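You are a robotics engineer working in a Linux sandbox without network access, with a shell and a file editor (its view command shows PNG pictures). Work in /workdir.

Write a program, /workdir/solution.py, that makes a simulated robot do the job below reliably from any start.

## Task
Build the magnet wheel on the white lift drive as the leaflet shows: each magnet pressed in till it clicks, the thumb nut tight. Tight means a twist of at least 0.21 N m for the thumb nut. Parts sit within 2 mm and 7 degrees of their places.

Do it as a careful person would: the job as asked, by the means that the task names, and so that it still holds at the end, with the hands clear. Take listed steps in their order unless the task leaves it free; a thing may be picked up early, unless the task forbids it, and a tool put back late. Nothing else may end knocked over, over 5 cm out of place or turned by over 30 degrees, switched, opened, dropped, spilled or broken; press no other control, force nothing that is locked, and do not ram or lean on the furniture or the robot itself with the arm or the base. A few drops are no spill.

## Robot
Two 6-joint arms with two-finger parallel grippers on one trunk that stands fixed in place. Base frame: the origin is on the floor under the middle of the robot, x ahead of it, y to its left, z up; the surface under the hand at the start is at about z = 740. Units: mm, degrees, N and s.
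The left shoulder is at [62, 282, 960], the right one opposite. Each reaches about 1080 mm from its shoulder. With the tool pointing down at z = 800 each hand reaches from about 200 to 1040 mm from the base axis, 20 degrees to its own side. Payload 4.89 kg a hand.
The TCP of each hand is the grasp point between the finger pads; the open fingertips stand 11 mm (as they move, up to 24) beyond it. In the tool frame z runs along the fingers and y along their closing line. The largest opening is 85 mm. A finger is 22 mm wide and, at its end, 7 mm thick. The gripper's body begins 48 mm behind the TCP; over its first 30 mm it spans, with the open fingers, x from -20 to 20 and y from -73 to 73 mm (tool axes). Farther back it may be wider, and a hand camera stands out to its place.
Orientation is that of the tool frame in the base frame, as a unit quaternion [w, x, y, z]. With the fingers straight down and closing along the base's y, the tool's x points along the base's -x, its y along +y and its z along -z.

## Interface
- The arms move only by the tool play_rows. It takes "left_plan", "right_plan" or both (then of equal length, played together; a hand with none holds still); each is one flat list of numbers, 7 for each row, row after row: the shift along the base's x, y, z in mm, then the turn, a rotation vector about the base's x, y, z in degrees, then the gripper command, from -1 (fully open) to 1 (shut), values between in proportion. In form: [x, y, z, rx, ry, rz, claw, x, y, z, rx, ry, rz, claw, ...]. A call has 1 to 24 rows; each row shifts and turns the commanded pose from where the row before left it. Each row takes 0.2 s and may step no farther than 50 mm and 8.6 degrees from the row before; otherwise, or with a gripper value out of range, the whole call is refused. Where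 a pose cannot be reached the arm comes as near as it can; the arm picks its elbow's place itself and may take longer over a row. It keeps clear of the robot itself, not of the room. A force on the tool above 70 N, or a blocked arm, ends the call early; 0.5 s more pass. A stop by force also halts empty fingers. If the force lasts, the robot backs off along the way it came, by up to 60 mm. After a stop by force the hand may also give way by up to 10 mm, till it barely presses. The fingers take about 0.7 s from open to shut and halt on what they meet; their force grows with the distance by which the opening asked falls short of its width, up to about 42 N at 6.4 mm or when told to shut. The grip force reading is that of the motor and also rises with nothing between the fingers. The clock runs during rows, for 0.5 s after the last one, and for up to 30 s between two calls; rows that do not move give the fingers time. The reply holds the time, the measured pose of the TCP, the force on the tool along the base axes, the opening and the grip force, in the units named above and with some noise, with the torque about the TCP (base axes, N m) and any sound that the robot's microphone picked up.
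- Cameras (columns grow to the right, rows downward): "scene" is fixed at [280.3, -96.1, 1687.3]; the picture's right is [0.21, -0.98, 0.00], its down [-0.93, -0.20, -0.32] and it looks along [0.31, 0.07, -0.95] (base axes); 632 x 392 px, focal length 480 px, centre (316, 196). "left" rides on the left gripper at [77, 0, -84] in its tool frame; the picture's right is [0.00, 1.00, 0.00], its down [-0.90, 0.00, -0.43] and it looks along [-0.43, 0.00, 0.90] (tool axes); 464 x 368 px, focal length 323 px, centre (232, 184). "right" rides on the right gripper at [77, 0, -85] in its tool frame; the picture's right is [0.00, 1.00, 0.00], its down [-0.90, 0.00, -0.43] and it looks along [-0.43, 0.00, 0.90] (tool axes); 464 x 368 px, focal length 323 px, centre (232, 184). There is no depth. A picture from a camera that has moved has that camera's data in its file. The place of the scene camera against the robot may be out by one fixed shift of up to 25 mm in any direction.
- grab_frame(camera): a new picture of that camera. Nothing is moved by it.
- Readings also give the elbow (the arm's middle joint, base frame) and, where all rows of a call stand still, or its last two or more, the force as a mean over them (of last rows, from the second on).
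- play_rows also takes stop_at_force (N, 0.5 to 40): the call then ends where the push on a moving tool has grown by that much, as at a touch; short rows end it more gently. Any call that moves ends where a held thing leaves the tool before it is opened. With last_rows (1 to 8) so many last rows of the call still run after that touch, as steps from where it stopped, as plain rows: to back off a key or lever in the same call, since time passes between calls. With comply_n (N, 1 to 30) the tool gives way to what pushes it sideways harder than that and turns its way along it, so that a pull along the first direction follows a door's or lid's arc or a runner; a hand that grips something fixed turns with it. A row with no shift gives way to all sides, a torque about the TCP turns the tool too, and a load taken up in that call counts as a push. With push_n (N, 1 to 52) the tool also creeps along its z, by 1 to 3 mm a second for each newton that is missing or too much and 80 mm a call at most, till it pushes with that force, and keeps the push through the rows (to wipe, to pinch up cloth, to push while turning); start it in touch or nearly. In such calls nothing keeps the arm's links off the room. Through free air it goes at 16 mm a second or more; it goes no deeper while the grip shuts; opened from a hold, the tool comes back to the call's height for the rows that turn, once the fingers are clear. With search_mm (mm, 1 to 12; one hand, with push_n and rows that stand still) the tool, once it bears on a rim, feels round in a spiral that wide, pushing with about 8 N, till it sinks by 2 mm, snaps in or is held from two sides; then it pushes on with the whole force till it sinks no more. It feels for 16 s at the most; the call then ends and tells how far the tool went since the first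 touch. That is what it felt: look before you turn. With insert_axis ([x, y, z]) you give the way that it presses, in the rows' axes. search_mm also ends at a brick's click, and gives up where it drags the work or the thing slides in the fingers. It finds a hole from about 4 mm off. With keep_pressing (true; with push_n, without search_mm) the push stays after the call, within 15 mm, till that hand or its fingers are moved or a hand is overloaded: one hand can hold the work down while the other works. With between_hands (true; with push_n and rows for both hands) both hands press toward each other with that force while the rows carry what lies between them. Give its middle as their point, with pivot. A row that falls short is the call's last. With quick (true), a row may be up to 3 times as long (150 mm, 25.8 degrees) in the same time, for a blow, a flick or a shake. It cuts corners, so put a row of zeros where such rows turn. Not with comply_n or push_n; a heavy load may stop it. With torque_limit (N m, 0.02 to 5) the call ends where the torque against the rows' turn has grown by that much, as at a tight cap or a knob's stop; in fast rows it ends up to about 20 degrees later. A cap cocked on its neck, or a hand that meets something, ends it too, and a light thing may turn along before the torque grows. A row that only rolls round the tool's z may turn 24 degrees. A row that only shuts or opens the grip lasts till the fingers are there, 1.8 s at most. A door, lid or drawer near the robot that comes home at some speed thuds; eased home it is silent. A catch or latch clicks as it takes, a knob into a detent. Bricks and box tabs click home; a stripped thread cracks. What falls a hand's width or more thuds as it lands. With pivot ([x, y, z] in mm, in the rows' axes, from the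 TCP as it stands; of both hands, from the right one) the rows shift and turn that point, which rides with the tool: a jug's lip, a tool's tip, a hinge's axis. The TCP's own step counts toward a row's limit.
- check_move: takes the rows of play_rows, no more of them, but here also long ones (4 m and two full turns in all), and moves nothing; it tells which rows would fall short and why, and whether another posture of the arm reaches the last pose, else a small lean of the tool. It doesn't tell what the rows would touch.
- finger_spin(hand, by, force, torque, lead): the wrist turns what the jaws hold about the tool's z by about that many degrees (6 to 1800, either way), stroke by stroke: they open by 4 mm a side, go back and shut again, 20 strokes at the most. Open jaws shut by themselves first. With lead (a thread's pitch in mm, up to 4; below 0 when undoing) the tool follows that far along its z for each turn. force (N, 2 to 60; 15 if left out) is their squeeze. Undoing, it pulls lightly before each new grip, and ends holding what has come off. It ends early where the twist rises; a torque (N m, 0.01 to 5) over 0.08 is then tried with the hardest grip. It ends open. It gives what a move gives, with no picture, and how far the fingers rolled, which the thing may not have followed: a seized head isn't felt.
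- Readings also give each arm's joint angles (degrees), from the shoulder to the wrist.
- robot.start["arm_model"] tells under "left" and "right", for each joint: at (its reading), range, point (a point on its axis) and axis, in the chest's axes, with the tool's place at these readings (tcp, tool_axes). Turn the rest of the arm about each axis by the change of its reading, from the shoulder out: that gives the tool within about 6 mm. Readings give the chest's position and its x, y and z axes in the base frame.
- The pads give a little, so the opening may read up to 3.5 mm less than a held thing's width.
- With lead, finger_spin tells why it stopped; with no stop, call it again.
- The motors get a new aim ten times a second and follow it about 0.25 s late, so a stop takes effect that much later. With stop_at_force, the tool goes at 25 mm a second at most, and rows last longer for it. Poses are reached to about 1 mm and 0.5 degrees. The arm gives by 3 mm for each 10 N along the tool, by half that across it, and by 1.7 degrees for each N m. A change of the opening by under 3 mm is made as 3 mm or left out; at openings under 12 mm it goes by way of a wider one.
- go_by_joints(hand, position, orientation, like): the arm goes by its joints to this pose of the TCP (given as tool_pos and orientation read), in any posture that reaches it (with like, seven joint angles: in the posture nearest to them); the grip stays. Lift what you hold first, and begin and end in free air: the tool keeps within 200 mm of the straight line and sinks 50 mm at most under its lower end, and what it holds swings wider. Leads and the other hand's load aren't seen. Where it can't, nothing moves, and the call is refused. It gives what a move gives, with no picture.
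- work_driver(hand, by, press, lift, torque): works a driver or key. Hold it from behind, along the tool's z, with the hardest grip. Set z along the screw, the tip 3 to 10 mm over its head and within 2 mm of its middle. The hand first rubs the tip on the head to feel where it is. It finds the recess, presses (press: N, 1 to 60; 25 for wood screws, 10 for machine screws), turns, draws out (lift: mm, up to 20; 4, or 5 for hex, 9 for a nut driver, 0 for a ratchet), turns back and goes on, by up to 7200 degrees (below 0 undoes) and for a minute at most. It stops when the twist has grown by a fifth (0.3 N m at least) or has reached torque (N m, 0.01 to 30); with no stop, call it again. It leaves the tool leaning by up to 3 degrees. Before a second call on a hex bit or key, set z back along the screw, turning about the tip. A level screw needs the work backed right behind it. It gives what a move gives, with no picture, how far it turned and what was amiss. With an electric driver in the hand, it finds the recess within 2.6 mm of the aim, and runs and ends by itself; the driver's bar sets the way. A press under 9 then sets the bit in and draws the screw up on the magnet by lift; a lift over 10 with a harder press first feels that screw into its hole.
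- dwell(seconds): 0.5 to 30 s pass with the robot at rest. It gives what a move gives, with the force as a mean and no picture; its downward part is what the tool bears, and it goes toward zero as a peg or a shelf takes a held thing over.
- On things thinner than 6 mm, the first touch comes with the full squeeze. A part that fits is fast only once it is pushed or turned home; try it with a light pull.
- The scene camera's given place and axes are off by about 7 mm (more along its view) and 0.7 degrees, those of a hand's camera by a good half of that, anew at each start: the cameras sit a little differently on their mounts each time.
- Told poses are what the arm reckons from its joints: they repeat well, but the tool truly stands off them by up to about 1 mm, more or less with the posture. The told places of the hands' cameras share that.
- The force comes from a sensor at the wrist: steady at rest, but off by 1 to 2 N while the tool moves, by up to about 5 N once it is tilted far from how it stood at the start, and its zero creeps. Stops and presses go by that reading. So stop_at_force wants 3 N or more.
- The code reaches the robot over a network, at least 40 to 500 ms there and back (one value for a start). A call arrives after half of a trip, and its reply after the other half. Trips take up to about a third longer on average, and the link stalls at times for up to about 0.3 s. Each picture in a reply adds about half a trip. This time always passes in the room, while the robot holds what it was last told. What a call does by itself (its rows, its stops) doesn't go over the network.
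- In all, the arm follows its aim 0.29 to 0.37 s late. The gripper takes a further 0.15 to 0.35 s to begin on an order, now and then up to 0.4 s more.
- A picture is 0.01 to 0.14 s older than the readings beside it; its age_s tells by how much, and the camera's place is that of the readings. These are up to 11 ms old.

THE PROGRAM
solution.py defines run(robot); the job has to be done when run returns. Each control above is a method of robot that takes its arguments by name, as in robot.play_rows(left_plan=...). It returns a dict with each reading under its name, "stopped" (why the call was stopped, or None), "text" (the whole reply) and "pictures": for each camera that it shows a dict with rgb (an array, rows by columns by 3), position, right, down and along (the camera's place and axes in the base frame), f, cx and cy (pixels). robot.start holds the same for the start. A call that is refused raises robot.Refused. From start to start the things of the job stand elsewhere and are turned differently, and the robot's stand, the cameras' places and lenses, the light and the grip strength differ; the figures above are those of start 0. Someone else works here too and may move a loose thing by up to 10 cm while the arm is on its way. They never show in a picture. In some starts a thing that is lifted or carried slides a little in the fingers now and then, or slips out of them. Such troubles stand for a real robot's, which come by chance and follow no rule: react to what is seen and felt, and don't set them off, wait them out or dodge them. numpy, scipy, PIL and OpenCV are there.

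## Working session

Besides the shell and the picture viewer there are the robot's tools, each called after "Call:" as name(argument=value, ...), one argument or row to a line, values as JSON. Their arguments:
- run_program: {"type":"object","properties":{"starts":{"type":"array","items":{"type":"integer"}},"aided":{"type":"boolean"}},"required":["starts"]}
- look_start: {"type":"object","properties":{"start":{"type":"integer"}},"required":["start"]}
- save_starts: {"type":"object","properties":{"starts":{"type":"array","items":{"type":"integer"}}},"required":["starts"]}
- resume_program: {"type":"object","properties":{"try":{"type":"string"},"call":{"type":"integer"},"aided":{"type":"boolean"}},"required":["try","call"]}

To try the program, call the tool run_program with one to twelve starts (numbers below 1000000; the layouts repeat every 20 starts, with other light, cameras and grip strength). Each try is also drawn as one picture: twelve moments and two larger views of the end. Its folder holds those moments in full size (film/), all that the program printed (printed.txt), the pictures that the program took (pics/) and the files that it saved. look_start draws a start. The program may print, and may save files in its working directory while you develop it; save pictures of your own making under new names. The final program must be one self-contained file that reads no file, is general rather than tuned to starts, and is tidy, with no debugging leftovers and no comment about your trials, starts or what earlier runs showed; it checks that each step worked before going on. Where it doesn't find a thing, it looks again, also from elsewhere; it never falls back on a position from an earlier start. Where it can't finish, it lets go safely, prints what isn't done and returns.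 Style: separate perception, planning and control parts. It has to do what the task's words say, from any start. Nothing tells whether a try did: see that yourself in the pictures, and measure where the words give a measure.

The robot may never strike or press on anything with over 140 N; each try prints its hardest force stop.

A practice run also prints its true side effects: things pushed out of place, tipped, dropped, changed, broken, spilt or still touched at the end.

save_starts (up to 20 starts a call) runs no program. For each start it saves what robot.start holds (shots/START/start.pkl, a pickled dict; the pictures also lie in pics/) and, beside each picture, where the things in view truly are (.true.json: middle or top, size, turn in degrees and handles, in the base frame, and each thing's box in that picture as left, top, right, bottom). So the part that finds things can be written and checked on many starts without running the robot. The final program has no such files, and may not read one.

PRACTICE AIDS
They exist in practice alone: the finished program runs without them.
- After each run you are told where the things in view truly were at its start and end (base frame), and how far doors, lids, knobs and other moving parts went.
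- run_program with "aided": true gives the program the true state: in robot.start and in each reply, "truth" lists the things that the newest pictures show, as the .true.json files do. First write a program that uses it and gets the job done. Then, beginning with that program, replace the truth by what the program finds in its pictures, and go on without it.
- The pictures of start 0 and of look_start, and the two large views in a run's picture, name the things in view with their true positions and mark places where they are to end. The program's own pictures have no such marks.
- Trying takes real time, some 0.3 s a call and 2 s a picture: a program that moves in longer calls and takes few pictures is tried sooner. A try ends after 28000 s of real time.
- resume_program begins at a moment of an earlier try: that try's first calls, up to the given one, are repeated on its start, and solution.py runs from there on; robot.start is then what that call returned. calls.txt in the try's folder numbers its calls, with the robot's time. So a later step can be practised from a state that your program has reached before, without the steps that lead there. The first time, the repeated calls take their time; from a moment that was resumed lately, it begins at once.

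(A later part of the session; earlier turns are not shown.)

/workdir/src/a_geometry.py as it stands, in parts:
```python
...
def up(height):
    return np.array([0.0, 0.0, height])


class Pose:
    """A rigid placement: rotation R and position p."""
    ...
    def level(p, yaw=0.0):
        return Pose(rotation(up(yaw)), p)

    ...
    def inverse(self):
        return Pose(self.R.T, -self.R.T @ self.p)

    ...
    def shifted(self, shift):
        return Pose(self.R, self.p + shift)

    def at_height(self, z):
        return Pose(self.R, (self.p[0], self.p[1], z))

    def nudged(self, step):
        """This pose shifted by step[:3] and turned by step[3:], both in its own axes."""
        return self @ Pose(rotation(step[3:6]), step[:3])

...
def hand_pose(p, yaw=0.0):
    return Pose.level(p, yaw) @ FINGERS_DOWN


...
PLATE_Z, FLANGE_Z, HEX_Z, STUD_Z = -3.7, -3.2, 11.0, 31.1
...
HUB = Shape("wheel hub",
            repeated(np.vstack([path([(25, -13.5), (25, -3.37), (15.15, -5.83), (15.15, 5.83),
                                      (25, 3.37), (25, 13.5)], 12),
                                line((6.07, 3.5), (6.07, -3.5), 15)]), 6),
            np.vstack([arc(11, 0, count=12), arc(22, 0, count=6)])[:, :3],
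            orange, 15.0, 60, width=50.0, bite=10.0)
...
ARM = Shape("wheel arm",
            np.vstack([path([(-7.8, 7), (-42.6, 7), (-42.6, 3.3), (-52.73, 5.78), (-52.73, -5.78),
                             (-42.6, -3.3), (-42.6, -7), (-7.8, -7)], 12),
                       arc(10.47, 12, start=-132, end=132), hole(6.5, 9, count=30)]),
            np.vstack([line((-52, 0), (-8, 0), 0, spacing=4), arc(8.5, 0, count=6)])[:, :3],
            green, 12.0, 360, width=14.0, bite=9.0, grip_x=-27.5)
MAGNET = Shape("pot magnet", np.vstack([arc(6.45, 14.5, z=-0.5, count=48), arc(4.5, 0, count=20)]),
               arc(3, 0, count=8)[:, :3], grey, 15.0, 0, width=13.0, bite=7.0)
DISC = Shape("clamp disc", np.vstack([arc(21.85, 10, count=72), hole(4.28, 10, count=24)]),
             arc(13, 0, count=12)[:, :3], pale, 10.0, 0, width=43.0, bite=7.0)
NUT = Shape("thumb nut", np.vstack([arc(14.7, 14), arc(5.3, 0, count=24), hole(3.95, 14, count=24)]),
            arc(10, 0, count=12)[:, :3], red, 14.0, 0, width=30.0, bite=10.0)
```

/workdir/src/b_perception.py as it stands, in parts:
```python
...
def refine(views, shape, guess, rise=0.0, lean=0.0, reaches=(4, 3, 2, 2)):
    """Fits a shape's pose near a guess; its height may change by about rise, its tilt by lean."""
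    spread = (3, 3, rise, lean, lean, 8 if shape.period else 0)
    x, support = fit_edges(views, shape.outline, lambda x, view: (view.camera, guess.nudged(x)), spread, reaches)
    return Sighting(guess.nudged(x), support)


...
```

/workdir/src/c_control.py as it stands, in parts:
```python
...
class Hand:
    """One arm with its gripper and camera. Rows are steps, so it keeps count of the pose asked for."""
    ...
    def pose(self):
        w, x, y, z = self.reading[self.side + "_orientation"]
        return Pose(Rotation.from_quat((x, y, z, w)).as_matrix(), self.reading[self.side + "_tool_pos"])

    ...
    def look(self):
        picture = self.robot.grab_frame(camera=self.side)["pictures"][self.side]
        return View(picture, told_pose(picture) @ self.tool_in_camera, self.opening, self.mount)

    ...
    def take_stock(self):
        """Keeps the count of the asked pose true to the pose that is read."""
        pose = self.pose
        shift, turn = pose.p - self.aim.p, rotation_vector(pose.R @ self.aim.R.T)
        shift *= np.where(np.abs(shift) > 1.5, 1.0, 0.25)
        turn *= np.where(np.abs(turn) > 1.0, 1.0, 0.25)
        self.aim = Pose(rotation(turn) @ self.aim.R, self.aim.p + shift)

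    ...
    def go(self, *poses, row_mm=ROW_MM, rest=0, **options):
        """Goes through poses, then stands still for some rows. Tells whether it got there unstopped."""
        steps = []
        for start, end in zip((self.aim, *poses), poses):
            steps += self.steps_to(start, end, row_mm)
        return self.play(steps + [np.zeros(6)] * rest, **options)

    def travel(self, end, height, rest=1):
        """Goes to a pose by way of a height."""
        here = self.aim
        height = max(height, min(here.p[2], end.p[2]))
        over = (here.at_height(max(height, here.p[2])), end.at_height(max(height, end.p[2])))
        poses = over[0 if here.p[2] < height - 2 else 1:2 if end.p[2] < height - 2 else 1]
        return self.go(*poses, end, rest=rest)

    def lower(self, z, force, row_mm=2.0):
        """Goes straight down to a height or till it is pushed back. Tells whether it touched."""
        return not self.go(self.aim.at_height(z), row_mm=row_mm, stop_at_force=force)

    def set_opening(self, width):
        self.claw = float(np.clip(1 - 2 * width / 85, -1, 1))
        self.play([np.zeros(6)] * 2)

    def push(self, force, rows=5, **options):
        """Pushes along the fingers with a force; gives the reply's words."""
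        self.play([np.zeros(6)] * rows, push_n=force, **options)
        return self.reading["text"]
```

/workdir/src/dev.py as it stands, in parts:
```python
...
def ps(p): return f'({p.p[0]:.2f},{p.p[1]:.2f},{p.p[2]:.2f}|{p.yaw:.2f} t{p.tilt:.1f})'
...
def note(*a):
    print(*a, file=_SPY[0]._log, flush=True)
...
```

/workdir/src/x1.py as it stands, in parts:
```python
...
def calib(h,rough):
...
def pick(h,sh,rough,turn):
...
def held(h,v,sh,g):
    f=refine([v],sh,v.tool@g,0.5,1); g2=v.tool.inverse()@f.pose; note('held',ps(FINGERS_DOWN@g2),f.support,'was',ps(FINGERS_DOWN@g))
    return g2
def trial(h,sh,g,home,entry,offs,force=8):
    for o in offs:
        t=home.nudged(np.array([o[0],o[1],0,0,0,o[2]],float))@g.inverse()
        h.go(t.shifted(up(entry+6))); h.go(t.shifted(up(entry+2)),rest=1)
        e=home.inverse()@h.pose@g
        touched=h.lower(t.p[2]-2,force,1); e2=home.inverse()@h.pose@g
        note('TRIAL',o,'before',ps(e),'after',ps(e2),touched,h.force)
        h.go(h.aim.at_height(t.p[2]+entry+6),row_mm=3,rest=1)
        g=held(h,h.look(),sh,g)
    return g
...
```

View /workdir/w/m1.png

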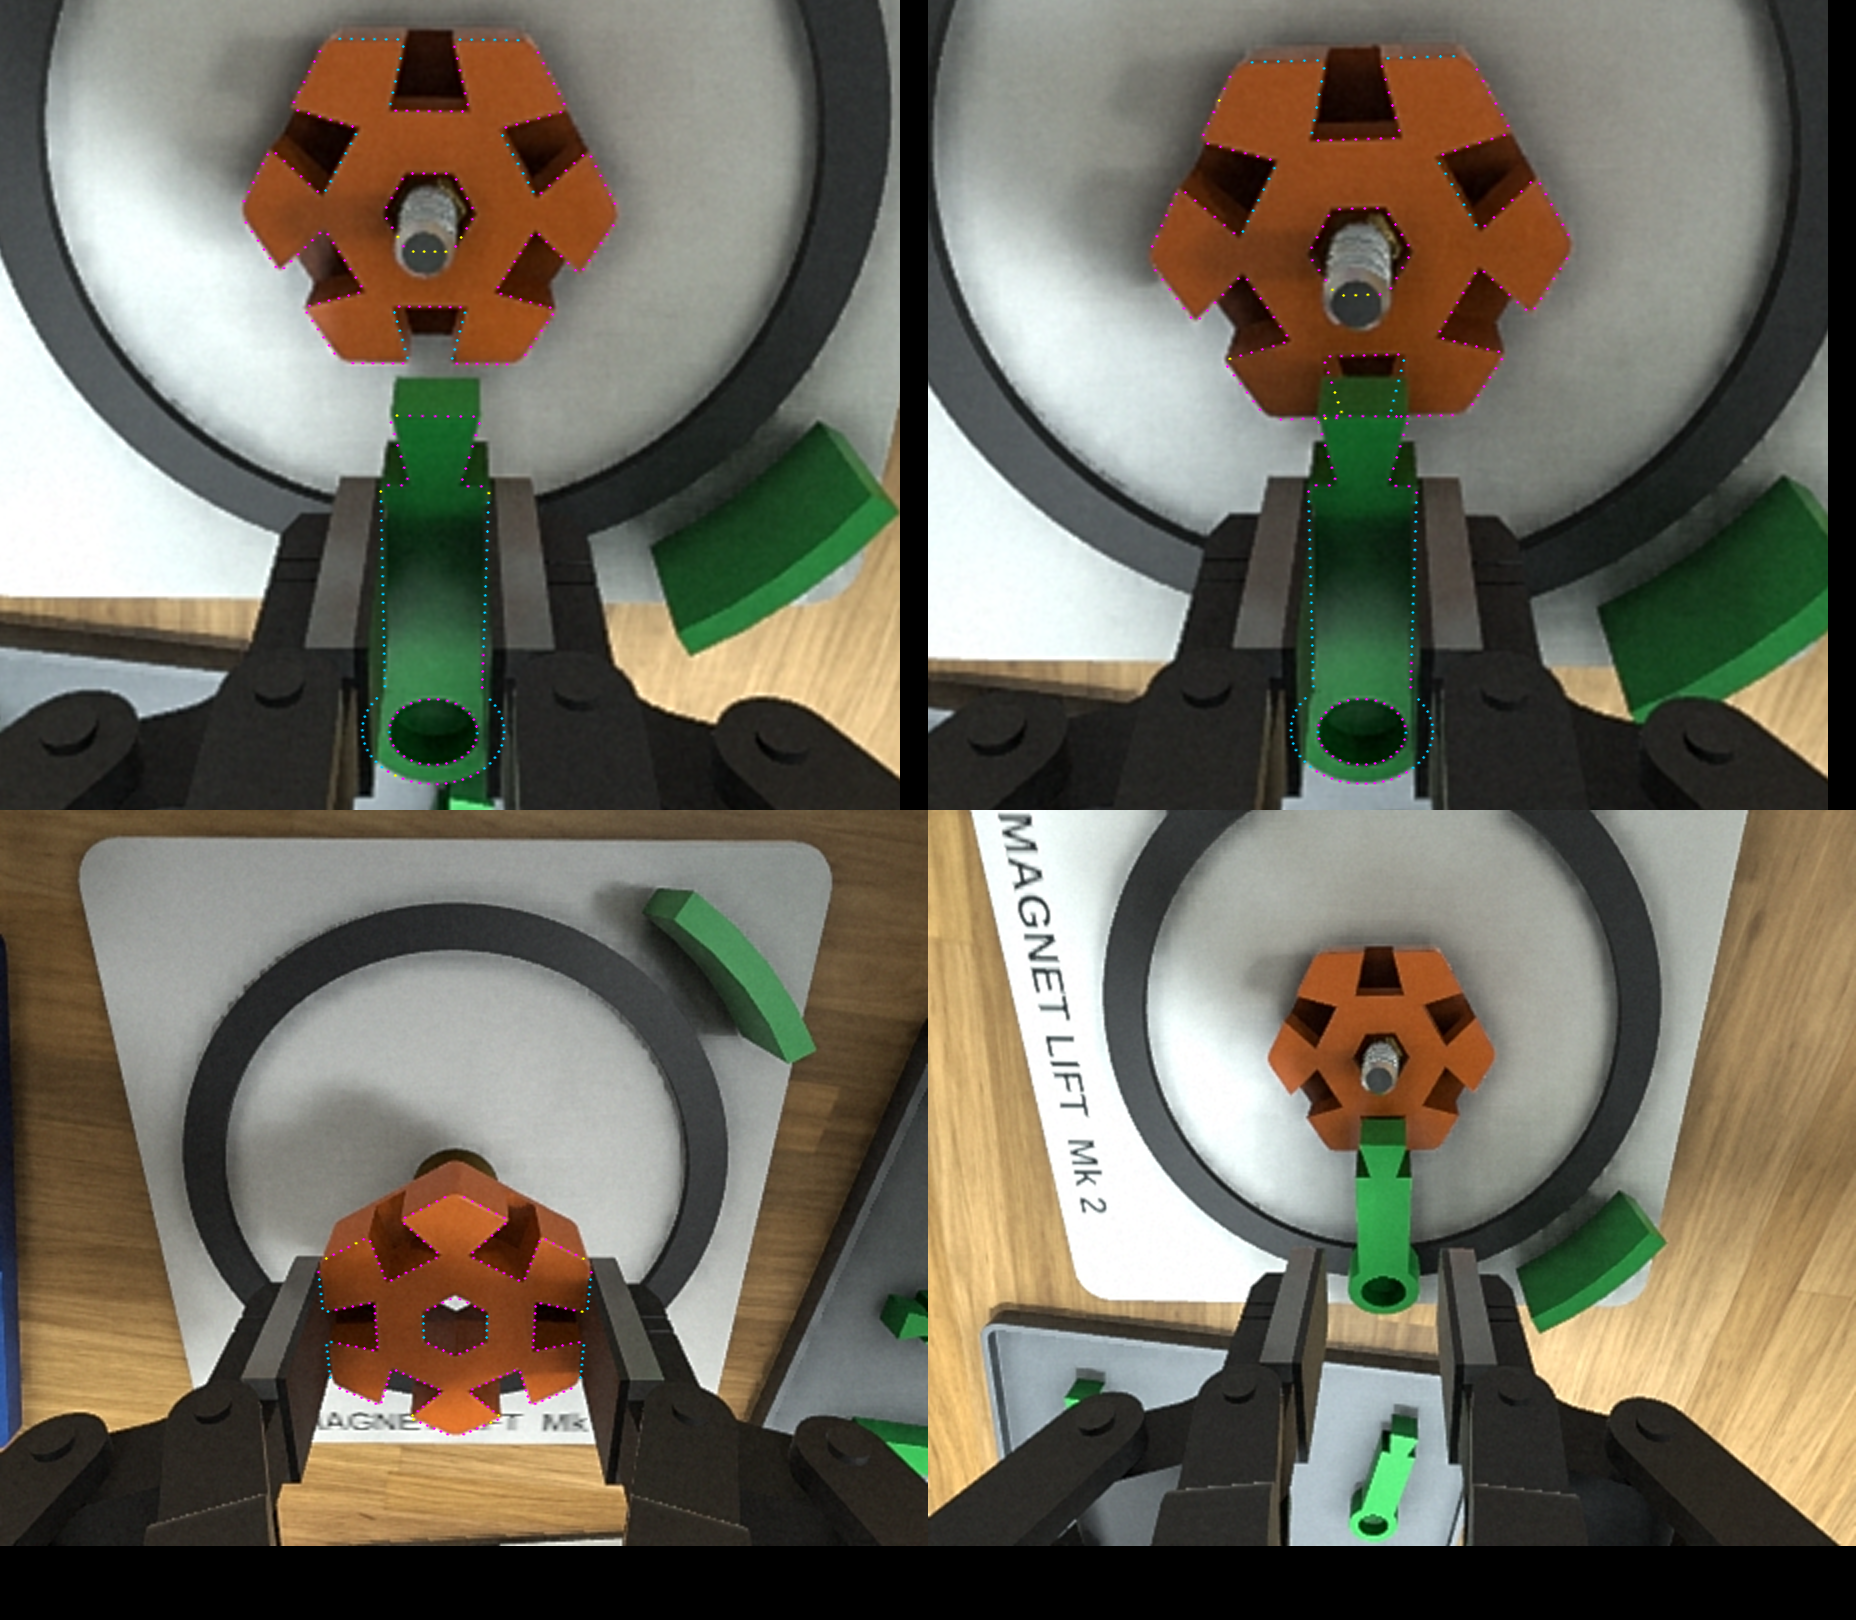

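```bash
cd /workdir/src; python3 - <<'E'
s=open('x1.py').read()
s=s[:s.index('def trial')]
s+='''
def trial(h,sh,g,locate,entry,offs,at=(0,0,0),force=6,hover=12,last=True):
    at=Pose(p=at)
    home=locate(None)
    for i,o in enumerate(offs):
        h.go((home@g.inverse()).shifted(up(entry+hover)),row_mm=6,rest=1)
        v=h.look(); g=held(h,v,sh,g); home=locate(v)
        t=home.nudged(np.array([o[0],o[1],0,0,0,0],float))@g.inverse()
        h.go(t.shifted(up(entry+5)),t.shifted(up(entry+2)),rest=1)
        E=lambda: (home@at).inverse()@h.pose@g@at
        e=E(); touched=h.lower(t.p[2]-2,force,1); e2=E()
        note('TRIAL',o,'before',ps(e),'after',ps(e2),touched,h.force)
        if e2.p[2]>entry-3:
            txt=h.push(10,3,search_mm=2); note('  search',ps(E()),[x for x in txt.split('\\n') if not x.startswith(('left','right','chest','time'))])
    return g,home
def run(robot):
    L,R=Hand(robot,'left'),Hand(robot,'right')
    dl=calib(L,np.array([576,21,774.])); L.travel(hand_pose((550,350,950)),900)
    dr=calib(R,np.array([576,21,774.]))
    g=pick(R,HUB,Pose.level((664,-174,759),7+30),-30)
    home=Pose.level(dr.p+up(FLANGE_Z+15),dr.yaw-60)
    R.travel((home@g.inverse()).shifted(up(45)),860); v=R.look(); g=held(R,v,HUB,g)
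    t=home@g.inverse(); R.go(t.shifted(up(18))); R.lower(t.p[2]-2,8,1); note('end',ps(home.inverse()@R.pose@g))
    R.set_opening(62); R.go(R.aim.shifted(up(45)),rest=1)
    R.travel(hand_pose((550,-350,950)),900)
    g=pick(L,ARM,Pose.level((602.5,228,756),95),0)
    hub=[Pose.level(dl.p+up(FLANGE_Z+15),dl.yaw)]
    def loc(v):
        if v: hub[0]=refine([v],HUB,hub[0].at_height(dl.p[2]+11.8),0.3).pose; note('hub',ps(dl.inverse()@hub[0]))
        return hub[0]@Pose(p=(68,0,0))
    L.travel((loc(None)@g.inverse()).shifted(up(36)),860)
    g,home=trial(L,ARM,g,loc,12,[(0,0),(0,.8),(0,-.8),(-.7,0),(.8,0),(0,1.4),(0,-1.4),(-1.2,0),(1.5,0),(0,0),(-.4,.4),(.4,-.4),(0,0)],(-48,0,-12))
    L.set_opening(24); L.go(L.aim.shifted(up(30)),rest=1); v=L.look(); f=refine([v],ARM,home,1,1); note('arm',ps(home.inverse()@f.pose),f.support)
    L.travel(hand_pose((550,350,950)),900)
    g=pick(R,MAGNET,Pose.level((587,-236,759)),0)
    arm=[Pose.level(home.p+dr.p-dl.p,home.yaw)]
    def loc(v):
        if v: f=refine([v],ARM,arm[0].at_height(dr.p[2]+11.8),0.3); arm[0]=f.pose; note('arm',ps(arm[0]),f.support)
        return Pose.level(arm[0].p+up(6),arm[0].yaw)
    R.travel((loc(None)@g.inverse()).shifted(up(36)),860)
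    g,home=trial(R,MAGNET,g,loc,9,[(0,0),(0,.8),(0,-.8),(-.8,0),(.8,0),(0,1.5),(-1.5,0),(1.5,0),(0,0)],hover=18,force=3.5)
    R.set_opening(22); R.go(R.aim.shifted(up(15)),rest=1); R.look(); R.set_opening(0)
    R.lower(home.p[2]+20,4,1); note('top',R.pose.p[2]-23.5-arm[0].p[2])
    for f in (6,10,14,18,22,26,30,36):
        txt=R.push(f,6); note('push',f,R.pose.p[2]-23.5-arm[0].p[2],R.force,[x for x in txt.split('\\n') if not x.startswith(('left','right','chest','time'))])
    R.go(R.aim.shifted(up(30)),rest=1); R.look()
    g=pick(R,DISC,Pose.level((654,-251,754)),0)
    loc=lambda v: Pose.level(dr.p+up(21.8),0)
    R.travel((loc(None)@g.inverse()).shifted(up(36)),860)
    g,home=trial(R,DISC,g,loc,19.3,[(0,0),(0,1),(-1,0),(1.6,0),(0,0)])
    R.set_opening(56); R.go(R.aim.shifted(up(30)),rest=1); R.look()
    g=pick(R,NUT,Pose.level((645,-318,758)),0)
    home=Pose.level(dr.p+up(35.8),0)
    R.travel((home@g.inverse()).shifted(up(25)),860); g=held(R,R.look(),NUT,g); t=home@g.inverse()
    R.go(t.shifted(up(15)),t.shifted(up(12))); R.lower(t.p[2],5,1); note('nut on',ps(home.inverse()@R.pose@g)); R.look()
    for k in range(4):
        R.reading=robot.finger_spin(hand='right',by=1080,force=15,torque=0.3,lead=1.25); R.take_stock()
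        v=R.look(); f=refine([v],NUT,home.at_height((R.pose@g).p[2]),1,1); note('spin',ps(home.inverse()@R.pose@g),'seen',ps(home.inverse()@f.pose),f.support)
    R.go(R.aim.shifted(up(50)))
'''
open('x2.py','w').write(s)
E
cat a_geometry.py b_perception.py c_control.py x2.py dev.py > ../solution.py
```

```text
(no output)
```

Call:
run_program(
  starts=[0],
)

```text
start 0: the program ran to its end; ended at 608 s after 247 calls; force stops 0; side effects: none; picture: runs/009_start0/film.png
truly, at the start (base frame, mm): lift drive middle [576.0, 21.0, 772.0], turned 98.0 degrees; wheel hub middle [664.0, -174.0, 751.0], turned -83.0 degrees; wheel arm middle [543.0, 312.0, 750.0], turned -86.0 degrees; wheel arm middle [543.0, 208.0, 750.0], turned 84.0 degrees; wheel arm middle [605.0, 312.0, 750.0], turned -96.0 degrees; wheel arm middle [605.0, 208.0, 750.0], turned 95.0 degrees; wheel arm middle [667.0, 312.0, 750.0], turned -82.0 degrees; wheel arm middle [667.0, 208.0, 750.0], turned 88.0 degrees; clamp disc middle [655.0, -250.0, 749.0], turned -97.0 degrees; pot magnet middle [548.0, -180.0, 751.0], turned 83.0 degrees; pot magnet middle [542.0, -230.0, 751.0], turned 83.0 degrees; pot magnet middle [536.0, -279.0, 751.0], turned 83.0 degrees; pot magnet middle [594.0, -186.0, 751.0], turned 83.0 degrees; pot magnet middle [588.0, -235.0, 751.0], turned 83.0 degrees; pot magnet middle [582.0, -285.0, 751.0], turned 83.0 degrees; thumb nut middle [646.0, -317.0, 751.0], turned 83.0 degrees
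truly, at the end (base frame, mm): lift drive middle [572.0, 15.0, 772.0], turned 98.0 degrees; wheel hub middle [566.0, 14.0, 778.0], turned -82.0 degrees; wheel arm middle [543.0, 312.0, 750.0], turned -86.0 degrees; wheel arm middle [543.0, 208.0, 750.0], turned 84.0 degrees; wheel arm middle [605.0, 312.0, 750.0], turned -96.0 degrees; wheel arm middle [560.0, 70.0, 780.0], turned 106.0 degrees; wheel arm middle [667.0, 312.0, 750.0], turned -82.0 degrees; wheel arm middle [667.0, 208.0, 750.0], turned 88.0 degrees; clamp disc middle [601.0, 41.0, 783.0], turned -112.0 degrees; pot magnet middle [548.0, -180.0, 751.0], turned 83.0 degrees; pot magnet middle [542.0, -230.0, 751.0], turned 83.0 degrees; pot magnet middle [594.0, -186.0, 751.0], turned 83.0 degrees; pot magnet middle [554.0, 91.0, 788.0], turned -174.0 degrees; thumb nut middle [571.0, 43.0, 798.0], turned -29.0 degrees; arm tray middle [605.0, 260.0, 744.0], turned -90.0 degrees; magnet tray middle [606.0, -238.0, 744.0], turned -97.0 degrees
```

```bash
cd /workdir; grep -v '^#' runs/009_start0/log.txt | sed 's/ was .*//'; grep fing runs/009_start0/log.txt
```

```text
ringz 773.3000000000001
mount [ 1.76  0.75 -8.81] [ 0.16 -0.01 -0.45] 0.9603097773475314 (569.52,19.39,773.30|97.29 t0.0) 0.689156626506024
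ringz 773.6
mount [ 0.98  1.31 -5.29] [ 0.53  0.19 -0.36] 0.9395121951219512 (569.99,18.77,773.60|97.49 t0.0) 0.7248157248157249
found (663.63,-175.95,758.61|36.88 t0.0) 1.0
held (0.12,-0.47,-9.73|30.13 t0.5) 0.9775280898876404
held (0.07,-0.45,-9.67|30.13 t0.5) 0.9438202247191011
end (0.03,0.22,0.54|-0.02 t0.2)
found (602.88,228.33,755.23|94.92 t0.0) 0.984251968503937
held (27.93,-0.78,-15.77|-0.24 t0.1) 0.971830985915493
held (28.14,-0.52,-15.71|0.17 t0.8) 0.47761194029850745
hub (0.43,0.03,11.65|0.13 t0.0)
TRIAL (0, 0) before (0.62,-0.24,13.47|0.13 t0.3) after (0.37,-0.56,3.21|0.29 t0.4) True [ 0.1 -0.4  1.6]
held (27.97,-0.23,-15.64|0.39 t1.5) 0.4626865671641791
hub (0.10,0.10,11.72|2.25 t0.0)
TRIAL (0, 0.8) before (0.35,1.22,14.12|-0.14 t0.1) after (0.68,1.36,12.22|-0.14 t0.1) True [0.1 0.2 1.5]
  search (2.90,2.90,11.65|-2.25 t0.7) ['the left tool went since the first touch: [-1.6, 2.1, -0.5]']
held (28.01,-0.37,-15.71|0.22 t1.5) 0.40298507462686567
hub (-0.42,-0.13,11.70|0.84 t0.0)
TRIAL (0, -0.8) before (0.73,-1.11,13.94|0.85 t0.1) after (0.69,-1.40,3.44|0.85 t0.1) True [ 0.5 -0.1  1.1]
held (28.02,-0.37,-15.70|0.24 t1.6) 0.417910447761194
hub (-0.47,-0.31,11.71|0.55 t0.0)
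TRIAL (-0.7, 0) before (-0.50,-0.11,13.63|0.17 t0.4) after (-0.50,-0.11,11.73|0.17 t0.4) True [0.1 0.  2.5]
  search (1.89,-1.24,0.08|-0.06 t1.9) ['the left tool went since the first touch: [1.3, 1.2, -10.8]', 'stopped in row 3 (left hand): it sank and bears again, or is held from two sides; the commanded pose is now the measured one']
held (27.24,-0.67,-16.33|-0.07 t0.3) 0.8695652173913043
hub (-0.14,-0.37,11.68|-0.16 t0.0)
TRIAL (0.8, 0) before (0.34,1.03,14.23|-0.23 t0.5) after (0.54,1.00,13.03|-0.23 t0.5) True [0.1 0.1 1.4]
  search (-0.56,0.02,1.08|0.51 t0.1) ['the left tool went since the first touch: [0.6, -0.9, -11.9]', 'stopped in row 3 (left hand): it sank and bears again, or is held from two sides; the commanded pose is now the measured one']
held (27.40,-0.70,-16.54|-0.08 t0.3) 0.9571428571428572
hub (-0.02,-0.07,11.76|2.66 t0.0)
TRIAL (0, 1.4) before (-0.88,1.15,13.86|0.36 t0.1) after (-0.93,0.86,12.86|0.36 t0.1) True [ 0.4 -0.1  1.9]
  search (0.25,-1.31,0.65|0.11 t0.3) ['the left tool went since the first touch: [1.8, 1.5, -12.1]', 'stopped in row 3 (left hand): it sank and bears again, or is held from two sides; the commanded pose is now the measured one']
held (27.56,-0.75,-16.72|0.02 t0.3) 0.9014084507042254
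hub (0.36,0.79,11.94|3.87 t0.0)
TRIAL (0, -1.4) before (0.84,-1.80,14.20|0.05 t0.2) after (0.60,-2.31,12.13|0.05 t0.3) True [0.1 0.  2.2]
  search (0.21,-2.12,0.11|-0.84 t0.3) ['the left tool went since the first touch: [0.3, -0.5, -11.9]', 'stopped in row 3 (left hand): it sank and bears again, or is held from two sides; the commanded pose is now the measured one']
held (27.84,-0.72,-16.98|-0.13 t0.7) 0.9571428571428572
hub (-0.24,-0.20,11.56|1.30 t0.0)
TRIAL (-1.2, 0) before (-1.04,-0.37,14.12|-0.45 t0.1) after (-0.67,-0.52,12.36|-0.45 t0.1) True [ 0.2 -0.5  1.3]
  search (-0.89,-2.06,-0.01|-0.86 t0.6) ['the left tool went since the first touch: [1.7, -0.2, -11.8]', 'stopped in row 3 (left hand): it sank and bears again, or is held from two sides; the commanded pose is now the measured one']
held (27.99,-0.74,-17.18|-0.14 t0.8) 0.9859154929577465
hub (-1.12,-0.72,11.59|2.37 t0.0)
TRIAL (1.5, 0) before (1.11,0.15,14.31|-0.47 t0.4) after (1.70,-0.56,11.51|-0.47 t0.4) True [ 1.1 -0.3  1.9]
  search (0.84,-0.82,0.01|-0.47 t0.4) ['the left tool went since the first touch: [0.4, -0.9, -11.3]', 'stopped in row 3 (left hand): it sank and bears again, or is held from two sides; the commanded pose is now the measured one']
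held (28.12,-0.74,-17.33|-0.16 t0.7) 1.0
hub (-0.99,-0.38,11.60|2.14 t0.0)
TRIAL (0, 0) before (0.37,-0.33,14.25|-0.34 t0.3) after (0.12,-0.51,0.20|-0.26 t0.4) False [1.  0.2 3.4]
held (28.26,-0.75,-17.46|-0.21 t0.5) 0.9565217391304348
hub (-1.24,-0.53,11.68|4.40 t0.0)
TRIAL (-0.4, 0.4) before (-0.28,0.27,12.98|0.03 t0.1) after (-0.52,0.11,11.68|0.03 t0.1) True [ 0.9 -0.3  1.9]
  search (0.38,-0.70,-0.57|-0.29 t0.8) ['the left tool went since the first touch: [0.9, 0.7, -12.1]', 'stopped in row 3 (left hand): it sank and bears again, or is held from two sides; the commanded pose is now the measured one']
held (28.49,-0.72,-17.63|-0.17 t0.6) 0.9852941176470589
hub (-1.86,-0.16,11.75|3.27 t0.0)
TRIAL (0.4, -0.4) before (0.97,-1.61,14.24|-0.18 t0.2) after (1.32,-1.87,-0.61|-0.18 t0.4) False [0.3 0.2 3.8]
held (28.63,-0.75,-17.79|-0.18 t0.7) 0.9710144927536232
hub (-2.06,0.11,11.71|3.59 t0.0)
TRIAL (0, 0) before (0.34,-0.31,13.93|0.06 t0.2) after (0.37,-0.77,-0.95|0.06 t0.4) False [0.  0.  6.1]
arm (-0.04,0.70,-0.16|0.69 t0.3) 0.952755905511811
found (587.19,-236.87,759.20|-0.00 t0.0) 0.90625
held (0.21,-0.42,-16.11|-0.12 t0.9) 0.8461538461538461
held (0.93,-0.49,-16.41|-0.11 t1.7) 0.8076923076923077
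arm (556.73,83.16,785.29|101.67 t0.0) 0.8728813559322034
TRIAL (0, 0) before (0.17,-0.39,10.43|-0.18 t0.3) after (0.01,-0.54,3.63|-0.18 t0.4) True [-0.1  0.8  1.2]
held (1.06,-0.48,-16.59|-0.11 t1.9) 0.8461538461538461
arm (558.07,83.41,785.33|100.97 t0.0) 0.33043478260869563
TRIAL (0, 0.8) before (0.19,0.92,10.63|0.04 t0.2) after (0.25,0.83,3.13|0.04 t0.1) True [-0.5  0.5  0.6]
held (1.29,-0.48,-16.84|-0.11 t2.5) 0.8653846153846154
arm (559.50,83.66,785.36|99.76 t0.0) 0.3793103448275862
TRIAL (0, -0.8) before (1.24,-0.92,11.88|0.10 t0.2) after (2.06,-0.86,8.18|0.19 t0.2) True [-0.4  4.1  0.6]
  search (0.55,0.83,3.15|-0.87 t1.0) ['the right tool went since the first touch: [-1.8, -2.0, -3.5]']
held (2.07,-0.41,-16.99|-0.11 t3.0) 0.5576923076923077
arm (557.74,83.07,785.44|100.46 t0.0) 0.2897196261682243
TRIAL (-0.8, 0) before (-0.84,-0.31,11.31|-0.17 t0.4) after (-0.77,-0.23,8.40|-0.33 t0.4) True [-0.4  0.8  0.6]
  search (-0.42,-0.43,2.60|-1.55 t0.2) ['the right tool went since the first touch: [-0.4, -0.1, -4.1]']
held (2.06,-0.44,-17.09|-0.11 t3.5) 0.5272727272727272
arm (555.86,81.78,785.41|101.38 t0.0) 0.30275229357798167
TRIAL (0.8, 0) before (0.40,0.37,11.54|-0.77 t0.5) after (0.61,0.63,6.63|-0.77 t0.6) True [-0.4  0.6  0.3]
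  search (0.27,-1.17,3.21|-0.76 t1.0) ['the right tool went since the first touch: [1.5, -0.3, -1.2]', 'stopped in row 3 (right hand): it sank and bears again, or is held from two sides; the commanded pose is now the measured one']
held (1.56,-0.44,-16.97|-0.11 t3.3) 0.6851851851851852
arm (556.82,81.87,785.37|100.55 t0.0) 0.23728813559322035
TRIAL (0, 1.5) before (-0.33,1.83,10.26|-0.26 t0.3) after (0.18,1.45,6.16|-0.26 t0.4) True [-0.5  0.8  0.2]
  search (1.25,2.81,2.56|-0.83 t0.3) ['the right tool went since the first touch: [-1.5, 0.5, -1.5]']
held (2.20,-0.44,-17.23|-0.11 t4.3) 0.5769230769230769
arm (557.18,80.02,785.33|101.25 t0.0) 0.2796610169491525
TRIAL (-1.5, 0) before (-0.58,0.44,11.15|-0.07 t0.2) after (-0.43,0.33,10.15|-0.07 t0.3) True [-0.3  0.9  0.5]
  search (2.74,-1.09,4.22|-2.02 t0.7) ['the right tool went since the first touch: [0.7, 3.0, -4.2]']
held (1.90,-0.47,-17.15|-0.12 t4.3) 0.5932203389830508
arm (556.98,80.21,785.42|102.77 t0.0) 0.2982456140350877
TRIAL (1.5, 0) before (0.64,0.16,10.63|0.12 t0.1) after (1.30,0.03,4.42|0.13 t0.2) True [-0.7  0.4  0.8]
held (1.77,-0.44,-17.11|-0.13 t4.5) 0.5254237288135594
arm (556.77,80.21,785.46|105.99 t0.0) 0.14166666666666666
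TRIAL (0, 0) before (-0.34,0.50,11.61|-0.02 t0.5) after (0.05,0.31,4.72|-0.02 t0.4) True [-0.7  0.5  0.8]
top 11.844241598308713
push 6 11.544241598308759 [-1.3  0.   6.4] []
push 10 11.444241598308736 [-0.3 -0.3 10. ] []
push 14 11.244241598308804 [-1.1  1.9 14.3] []
push 18 11.144241598308781 [-1.9  1.4 16.5] []
push 22 10.944241598308736 [-2.7  0.6 22.8] []
push 26 10.744241598308804 [-3.8  2.5 26.7] []
push 30 10.444241598308736 [-2.8  3.1 30.1] []
push 36 10.344241598308713 [-3.6  2.5 36.4] []
found (653.58,-251.36,753.77|-0.00 t0.0) 1.0
held (0.60,-0.43,-15.11|0.11 t0.4) 0.922077922077922
held (0.43,-0.41,-15.24|0.12 t0.5) 0.9315068493150684
TRIAL (0, 0) before (-0.10,-0.30,21.96|0.00 t0.2) after (-0.40,-0.30,18.96|0.00 t0.2) True [-0.3  0.4  0. ]
  search (-1.84,-1.97,18.86|-0.80 t0.2) ['the right tool went since the first touch: [-1.6, -1.5, -0.1]']
held (0.59,-0.40,-15.34|0.12 t0.5) 0.9452054794520548
TRIAL (0, 1) before (-1.46,1.12,21.45|0.23 t0.2) after (-1.46,1.42,19.05|0.23 t0.2) True [-0.2  0.7 -0.1]
  search (-3.17,-0.20,18.85|-0.91 t0.2) ['the right tool went since the first touch: [-1.7, -1.4, 0.0]']
held (0.60,-0.40,-15.39|0.12 t0.6) 0.9452054794520548
TRIAL (-1, 0) before (-0.83,-0.43,21.01|0.69 t0.4) after (-1.03,-0.43,19.01|0.69 t0.4) True [-0.5  0.3  0. ]
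  search (-2.38,-1.90,18.81|-0.46 t0.3) ['the right tool went since the first touch: [-1.7, -1.4, 0.0]']
held (0.63,-0.41,-15.40|0.12 t0.5) 0.9863013698630136
TRIAL (1.6, 0) before (1.30,-0.12,21.99|0.46 t0.3) after (1.20,-0.26,18.99|0.46 t0.3) True [ 0.   0.3 -0.3]
  search (0.12,-1.34,18.90|-0.57 t0.2) ['the right tool went since the first touch: [-1.4, -1.5, 0.0]']
held (0.67,-0.41,-15.43|0.12 t0.6) 0.9041095890410958
TRIAL (0, 0) before (0.14,-0.32,21.57|0.46 t0.1) after (0.04,-0.22,18.87|0.46 t0.1) True [-0.2  0.5 -0.4]
  search (-1.44,-1.87,18.97|-0.69 t0.1) ['the right tool went since the first touch: [-1.4, -1.6, 0.0]']
found (644.88,-318.63,758.09|-0.00 t0.0) 0.8205128205128205
held (-0.07,-0.43,-12.76|-0.35 t1.0) 0.8831168831168831
held (-0.16,-0.38,-12.63|-0.35 t1.2) 0.8181818181818182
nut on (0.25,0.02,9.97|-0.11 t0.3)
spin (0.97,0.02,6.66|59.65 t1.2) seen (-0.43,-0.04,6.66|-0.00 t0.0) 0.14285714285714285
spin (0.97,0.02,6.66|59.65 t1.2) seen (-0.89,-0.11,6.66|-0.00 t0.0) 0.19047619047619047
spin (0.97,0.02,6.66|59.65 t1.2) seen (-0.43,0.01,6.67|-0.00 t0.0) 0.23809523809523808
spin (0.97,0.02,6.66|59.65 t1.2) seen (-0.31,-0.00,6.64|0.00 t0.0) 0.23809523809523808
#239 599.8 fing r n0 {'by': 1080, 'force': 15, 'torque': 0.3, 'lead': 1.25} [570.9, 19.0, 828.7] y60.0 t1.0 F[-0.4, 0.1, -0.4] M[-0.01, -0.09, 0.01] w0.0 g34.1 fingers rolled: 120.0 | strokes: 2 | stopped: the grip shut on nothing
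#241 602.2 fing r n0 {'by': 1080, 'force': 15, 'torque': 0.3, 'lead': 1.25} [570.9, 19.0, 828.7] y60.0 t1.0 F[-0.5, 0.2, -0.3] M[-0.02, -0.1, 0.0] w0.0 g34.0 fingers rolled: 0.0 | strokes: 0 | stopped: the jaws are shut, and hold nothing
#243 604.5 fing r n0 {'by': 1080, 'force': 15, 'torque': 0.3, 'lead': 1.25} [570.9, 19.0, 828.7] y60.0 t1.0 F[-0.4, 0.0, -0.4] M[0.0, -0.09, 0.01] w0.0 g34.0 fingers rolled: 0.0 | strokes: 0 | stopped: the jaws are shut, and hold nothing
#245 606.8 fing r n0 {'by': 1080, 'force': 15, 'torque': 0.3, 'lead': 1.25} [570.9, 19.0, 828.7] y60.0 t1.0 F[-0.6, 0.2, -0.4] M[-0.03, -0.11, 0.01] w0.0 g34.3 fingers rolled: 0.0 | strokes: 0 | stopped: the jaws are shut, and hold nothing
```

```bash
cd /workdir; ls; ls src w runs; cat src/a_geometry.py
```

```text
pics
runs
shots
solution.py
src
start0
w
runs:
002_start1
003_start0
004_start0
005_start0
006_start0
007_start0
008_start0
009_start0

src:
a_geometry.py
b_perception.py
c_control.py
dev.py
x1.py
x2.py

w:
e1.py
e2.py
e3.py
e4.py
g1.py
g2.py
g3.py
geo.py
leaf0.png
leafa0.png
leafa1.png
leafa2.png
leafb0.png
leafb1.png
leafb2.png
lib0.py
m1.png
m2.png
m3.png
mont.py
mr.npy
off.py
sheet.py
sheet0.png
sheet12.png
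sheet18.png
sheet6.png
t1.py
t2.py
t3.py
x_drive.npy
"""Builds the magnet wheel on the lift drive: hub, six arms, six magnets, clamp disc, thumb nut.

The file has four parts: geometry (poses and the shapes of the kit), perception (finding and
measuring those shapes in hand-camera pictures), control (moving one hand) and planning (the
leaflet's steps, each with its check). Units are mm, degrees and N, in the robot's base frame.
"""
import math
from dataclasses import dataclass, replace
from typing import Callable

import cv2
import numpy as np
from scipy.spatial.transform import Rotation


# ======================================================================================
# Geometry
# ======================================================================================

def rotation(vector):
    """The matrix of a rotation vector given in degrees."""
    return cv2.Rodrigues(np.radians(np.asarray(vector, float)))[0]


def rotation_vector(matrix):
    return Rotation.from_matrix(matrix).as_rotvec(degrees=True)


def wrap(angle, period=360.0):
    """The equivalent of an angle that is nearest to zero."""
    return (angle + period / 2) % period - period / 2


def up(height):
    return np.array([0.0, 0.0, height])


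class Pose:
    """A rigid placement: rotation R and position p."""

    def __init__(self, R=np.eye(3), p=(0, 0, 0)):
        self.R = np.array(R, float)
        self.p = np.array(p, float)

    @staticmethod
    def level(p, yaw=0.0):
        return Pose(rotation(up(yaw)), p)

    def __matmul__(self, other):
        return Pose(self.R @ other.R, self.R @ other.p + self.p)

    def inverse(self):
        return Pose(self.R.T, -self.R.T @ self.p)

    def apply(self, points):
        return np.asarray(points, float) @ self.R.T + self.p

    def shifted(self, shift):
        return Pose(self.R, self.p + shift)

    def at_height(self, z):
        return Pose(self.R, (self.p[0], self.p[1], z))

    def nudged(self, step):
        """This pose shifted by step[:3] and turned by step[3:], both in its own axes."""
        return self @ Pose(rotation(step[3:6]), step[:3])

    @property
    def yaw(self):
        """The heading of the y axis less a quarter turn: 0 for a hand in its home turn."""
        return math.degrees(math.atan2(-self.R[0, 1], self.R[1, 1]))

    @property
    def tilt(self):
        return math.degrees(math.acos(min(1.0, abs(self.R[2, 2]))))


def gap(a, b):
    """The level distance between two poses."""
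    return float(np.linalg.norm((a.p - b.p)[:2]))


FINGERS_DOWN = Pose(np.diag([-1.0, 1.0, -1.0]))


def hand_pose(p, yaw=0.0):
    return Pose.level(p, yaw) @ FINGERS_DOWN


def fingertip_reach(opening):
    """How far the fingertips stand beyond the TCP at an opening."""
    return float(np.interp(opening, (0, 14, 30, 42, 50, 65, 85), (23.5, 23.7, 23.0, 21.7, 20.5, 17.3, 10.4)))


# An outline is an array with one row for each sample of a top edge: its place (3), its direction
# (3, with the material on the left) and the height of the wall under it.

def line(start, end, wall, z=0.0, spacing=1.4, margin=1.0):
    start, end = np.array([*start, z]), np.array([*end, z])
    length = np.linalg.norm(end - start)
    direction = (end - start) / length
    along = np.linspace(margin, length - margin, max(2, round((length - 2 * margin) / spacing)))
    return np.array([[*(start + s * direction), *direction, wall] for s in along])


def path(corners, wall, **options):
    return np.vstack([line(a, b, wall, **options) for a, b in zip(corners, corners[1:])])


def arc(radius, wall, z=0.0, start=0.0, end=360.0, count=36):
    """Counter-clockwise it bounds a disc, clockwise a hole."""
    a = np.radians(start + (end - start) * (np.arange(count) + 0.5) / count)
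    way, ones = np.sign(end - start), np.ones(count)
    return np.column_stack([radius * np.cos(a), radius * np.sin(a), z * ones,
                            -way * np.sin(a), way * np.cos(a), 0 * ones, wall * ones])


def hole(radius, wall, **options):
    return arc(radius, wall, start=360.0, end=0.0, **options)


def placed(outline, pose):
    return np.column_stack([pose.apply(outline[:, :3]), outline[:, 3:6] @ pose.R.T, outline[:, 6]])


def repeated(outline, count):
    return np.vstack([placed(outline, Pose.level((0, 0, 0), 360 / count * k)) for k in range(count)])


def green(hue, saturation, value):
    return (hue > 85) & (hue < 170) & (saturation > 0.3)


def orange(hue, saturation, value):
    return (hue > 8) & (hue < 32) & (saturation > 0.5)


def red(hue, saturation, value):
    return ((hue < 12) | (hue > 335)) & (saturation > 0.42)


def pale(hue, saturation, value):
    return (saturation < 0.3) & (value > 0.25)


def grey(hue, saturation, value):
    return (saturation < 0.38) & (value > 0.1)


def black(hue, saturation, value):
    return (saturation < 0.45) & (value < 0.45)


@dataclass(frozen=True, eq=False)
class Shape:
    """A part as it lies right side up. Its frame has the origin on the top face and z up."""
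    name: str
    outline: np.ndarray
    face: np.ndarray            # points of the top face ...
    colour: Callable            # ... and the test that their colour passes
    height: float
    period: float               # it looks the same after this turn; 0 if it is round
    width: float = 0.0          # between the fingers
    bite: float = 0.0           # how far under the top face the fingertips go
    grip_x: float = 0.0         # where along its x axis it is held


TABLE_Z = 740.0
TRAY_FLOOR = 4.0                # above the table

# The drive's origin is on the spindle, level with the top of the black ring.
RING_HEIGHT = 33.7              # above the table
PLATE_Z, FLANGE_Z, HEX_Z, STUD_Z = -3.7, -3.2, 11.0, 31.1
SOCKET_RADIUS = 68.0            # from the spindle to the middle of a magnet

RING = Shape("lift drive", np.vstack([arc(72.85, 3.7, count=120), hole(62.9, 3.7, count=120)]),
             arc(68, 0)[:, :3], black, RING_HEIGHT, 0)
SPINDLE = np.vstack([arc(12.0, 0.5, z=FLANGE_Z), arc(3.0, 0.0, z=STUD_Z, count=24)])
HOUSING = path([(85.5, -97.5), (85.5, 85.5), (-85.5, 85.5), (-85.5, -97.5), (85.5, -97.5)], 30,
               z=PLATE_Z, spacing=5, margin=14)

HUB = Shape("wheel hub",
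            repeated(np.vstack([path([(25, -13.5), (25, -3.37), (15.15, -5.83), (15.15, 5.83),
                                      (25, 3.37), (25, 13.5)], 12),
                                line((6.07, 3.5), (6.07, -3.5), 15)]), 6),
            np.vstack([arc(11, 0, count=12), arc(22, 0, count=6)])[:, :3],
            orange, 15.0, 60, width=50.0, bite=10.0)

# An arm's origin is the middle of its socket; the dovetail points along -x.
ARM = Shape("wheel arm",
            np.vstack([path([(-7.8, 7), (-42.6, 7), (-42.6, 3.3), (-52.73, 5.78), (-52.73, -5.78),
                             (-42.6, -3.3), (-42.6, -7), (-7.8, -7)], 12),
                       arc(10.47, 12, start=-132, end=132), hole(6.5, 9, count=30)]),
            np.vstack([line((-52, 0), (-8, 0), 0, spacing=4), arc(8.5, 0, count=6)])[:, :3],
            green, 12.0, 360, width=14.0, bite=9.0, grip_x=-27.5)

MAGNET = Shape("pot magnet", np.vstack([arc(6.45, 14.5, z=-0.5, count=48), arc(4.5, 0, count=20)]),
               arc(3, 0, count=8)[:, :3], grey, 15.0, 0, width=13.0, bite=7.0)

DISC = Shape("clamp disc", np.vstack([arc(21.85, 10, count=72), hole(4.28, 10, count=24)]),
             arc(13, 0, count=12)[:, :3], pale, 10.0, 0, width=43.0, bite=7.0)

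NUT = Shape("thumb nut", np.vstack([arc(14.7, 14), arc(5.3, 0, count=24), hole(3.95, 14, count=24)]),
            arc(10, 0, count=12)[:, :3], red, 14.0, 0, width=30.0, bite=10.0)
```

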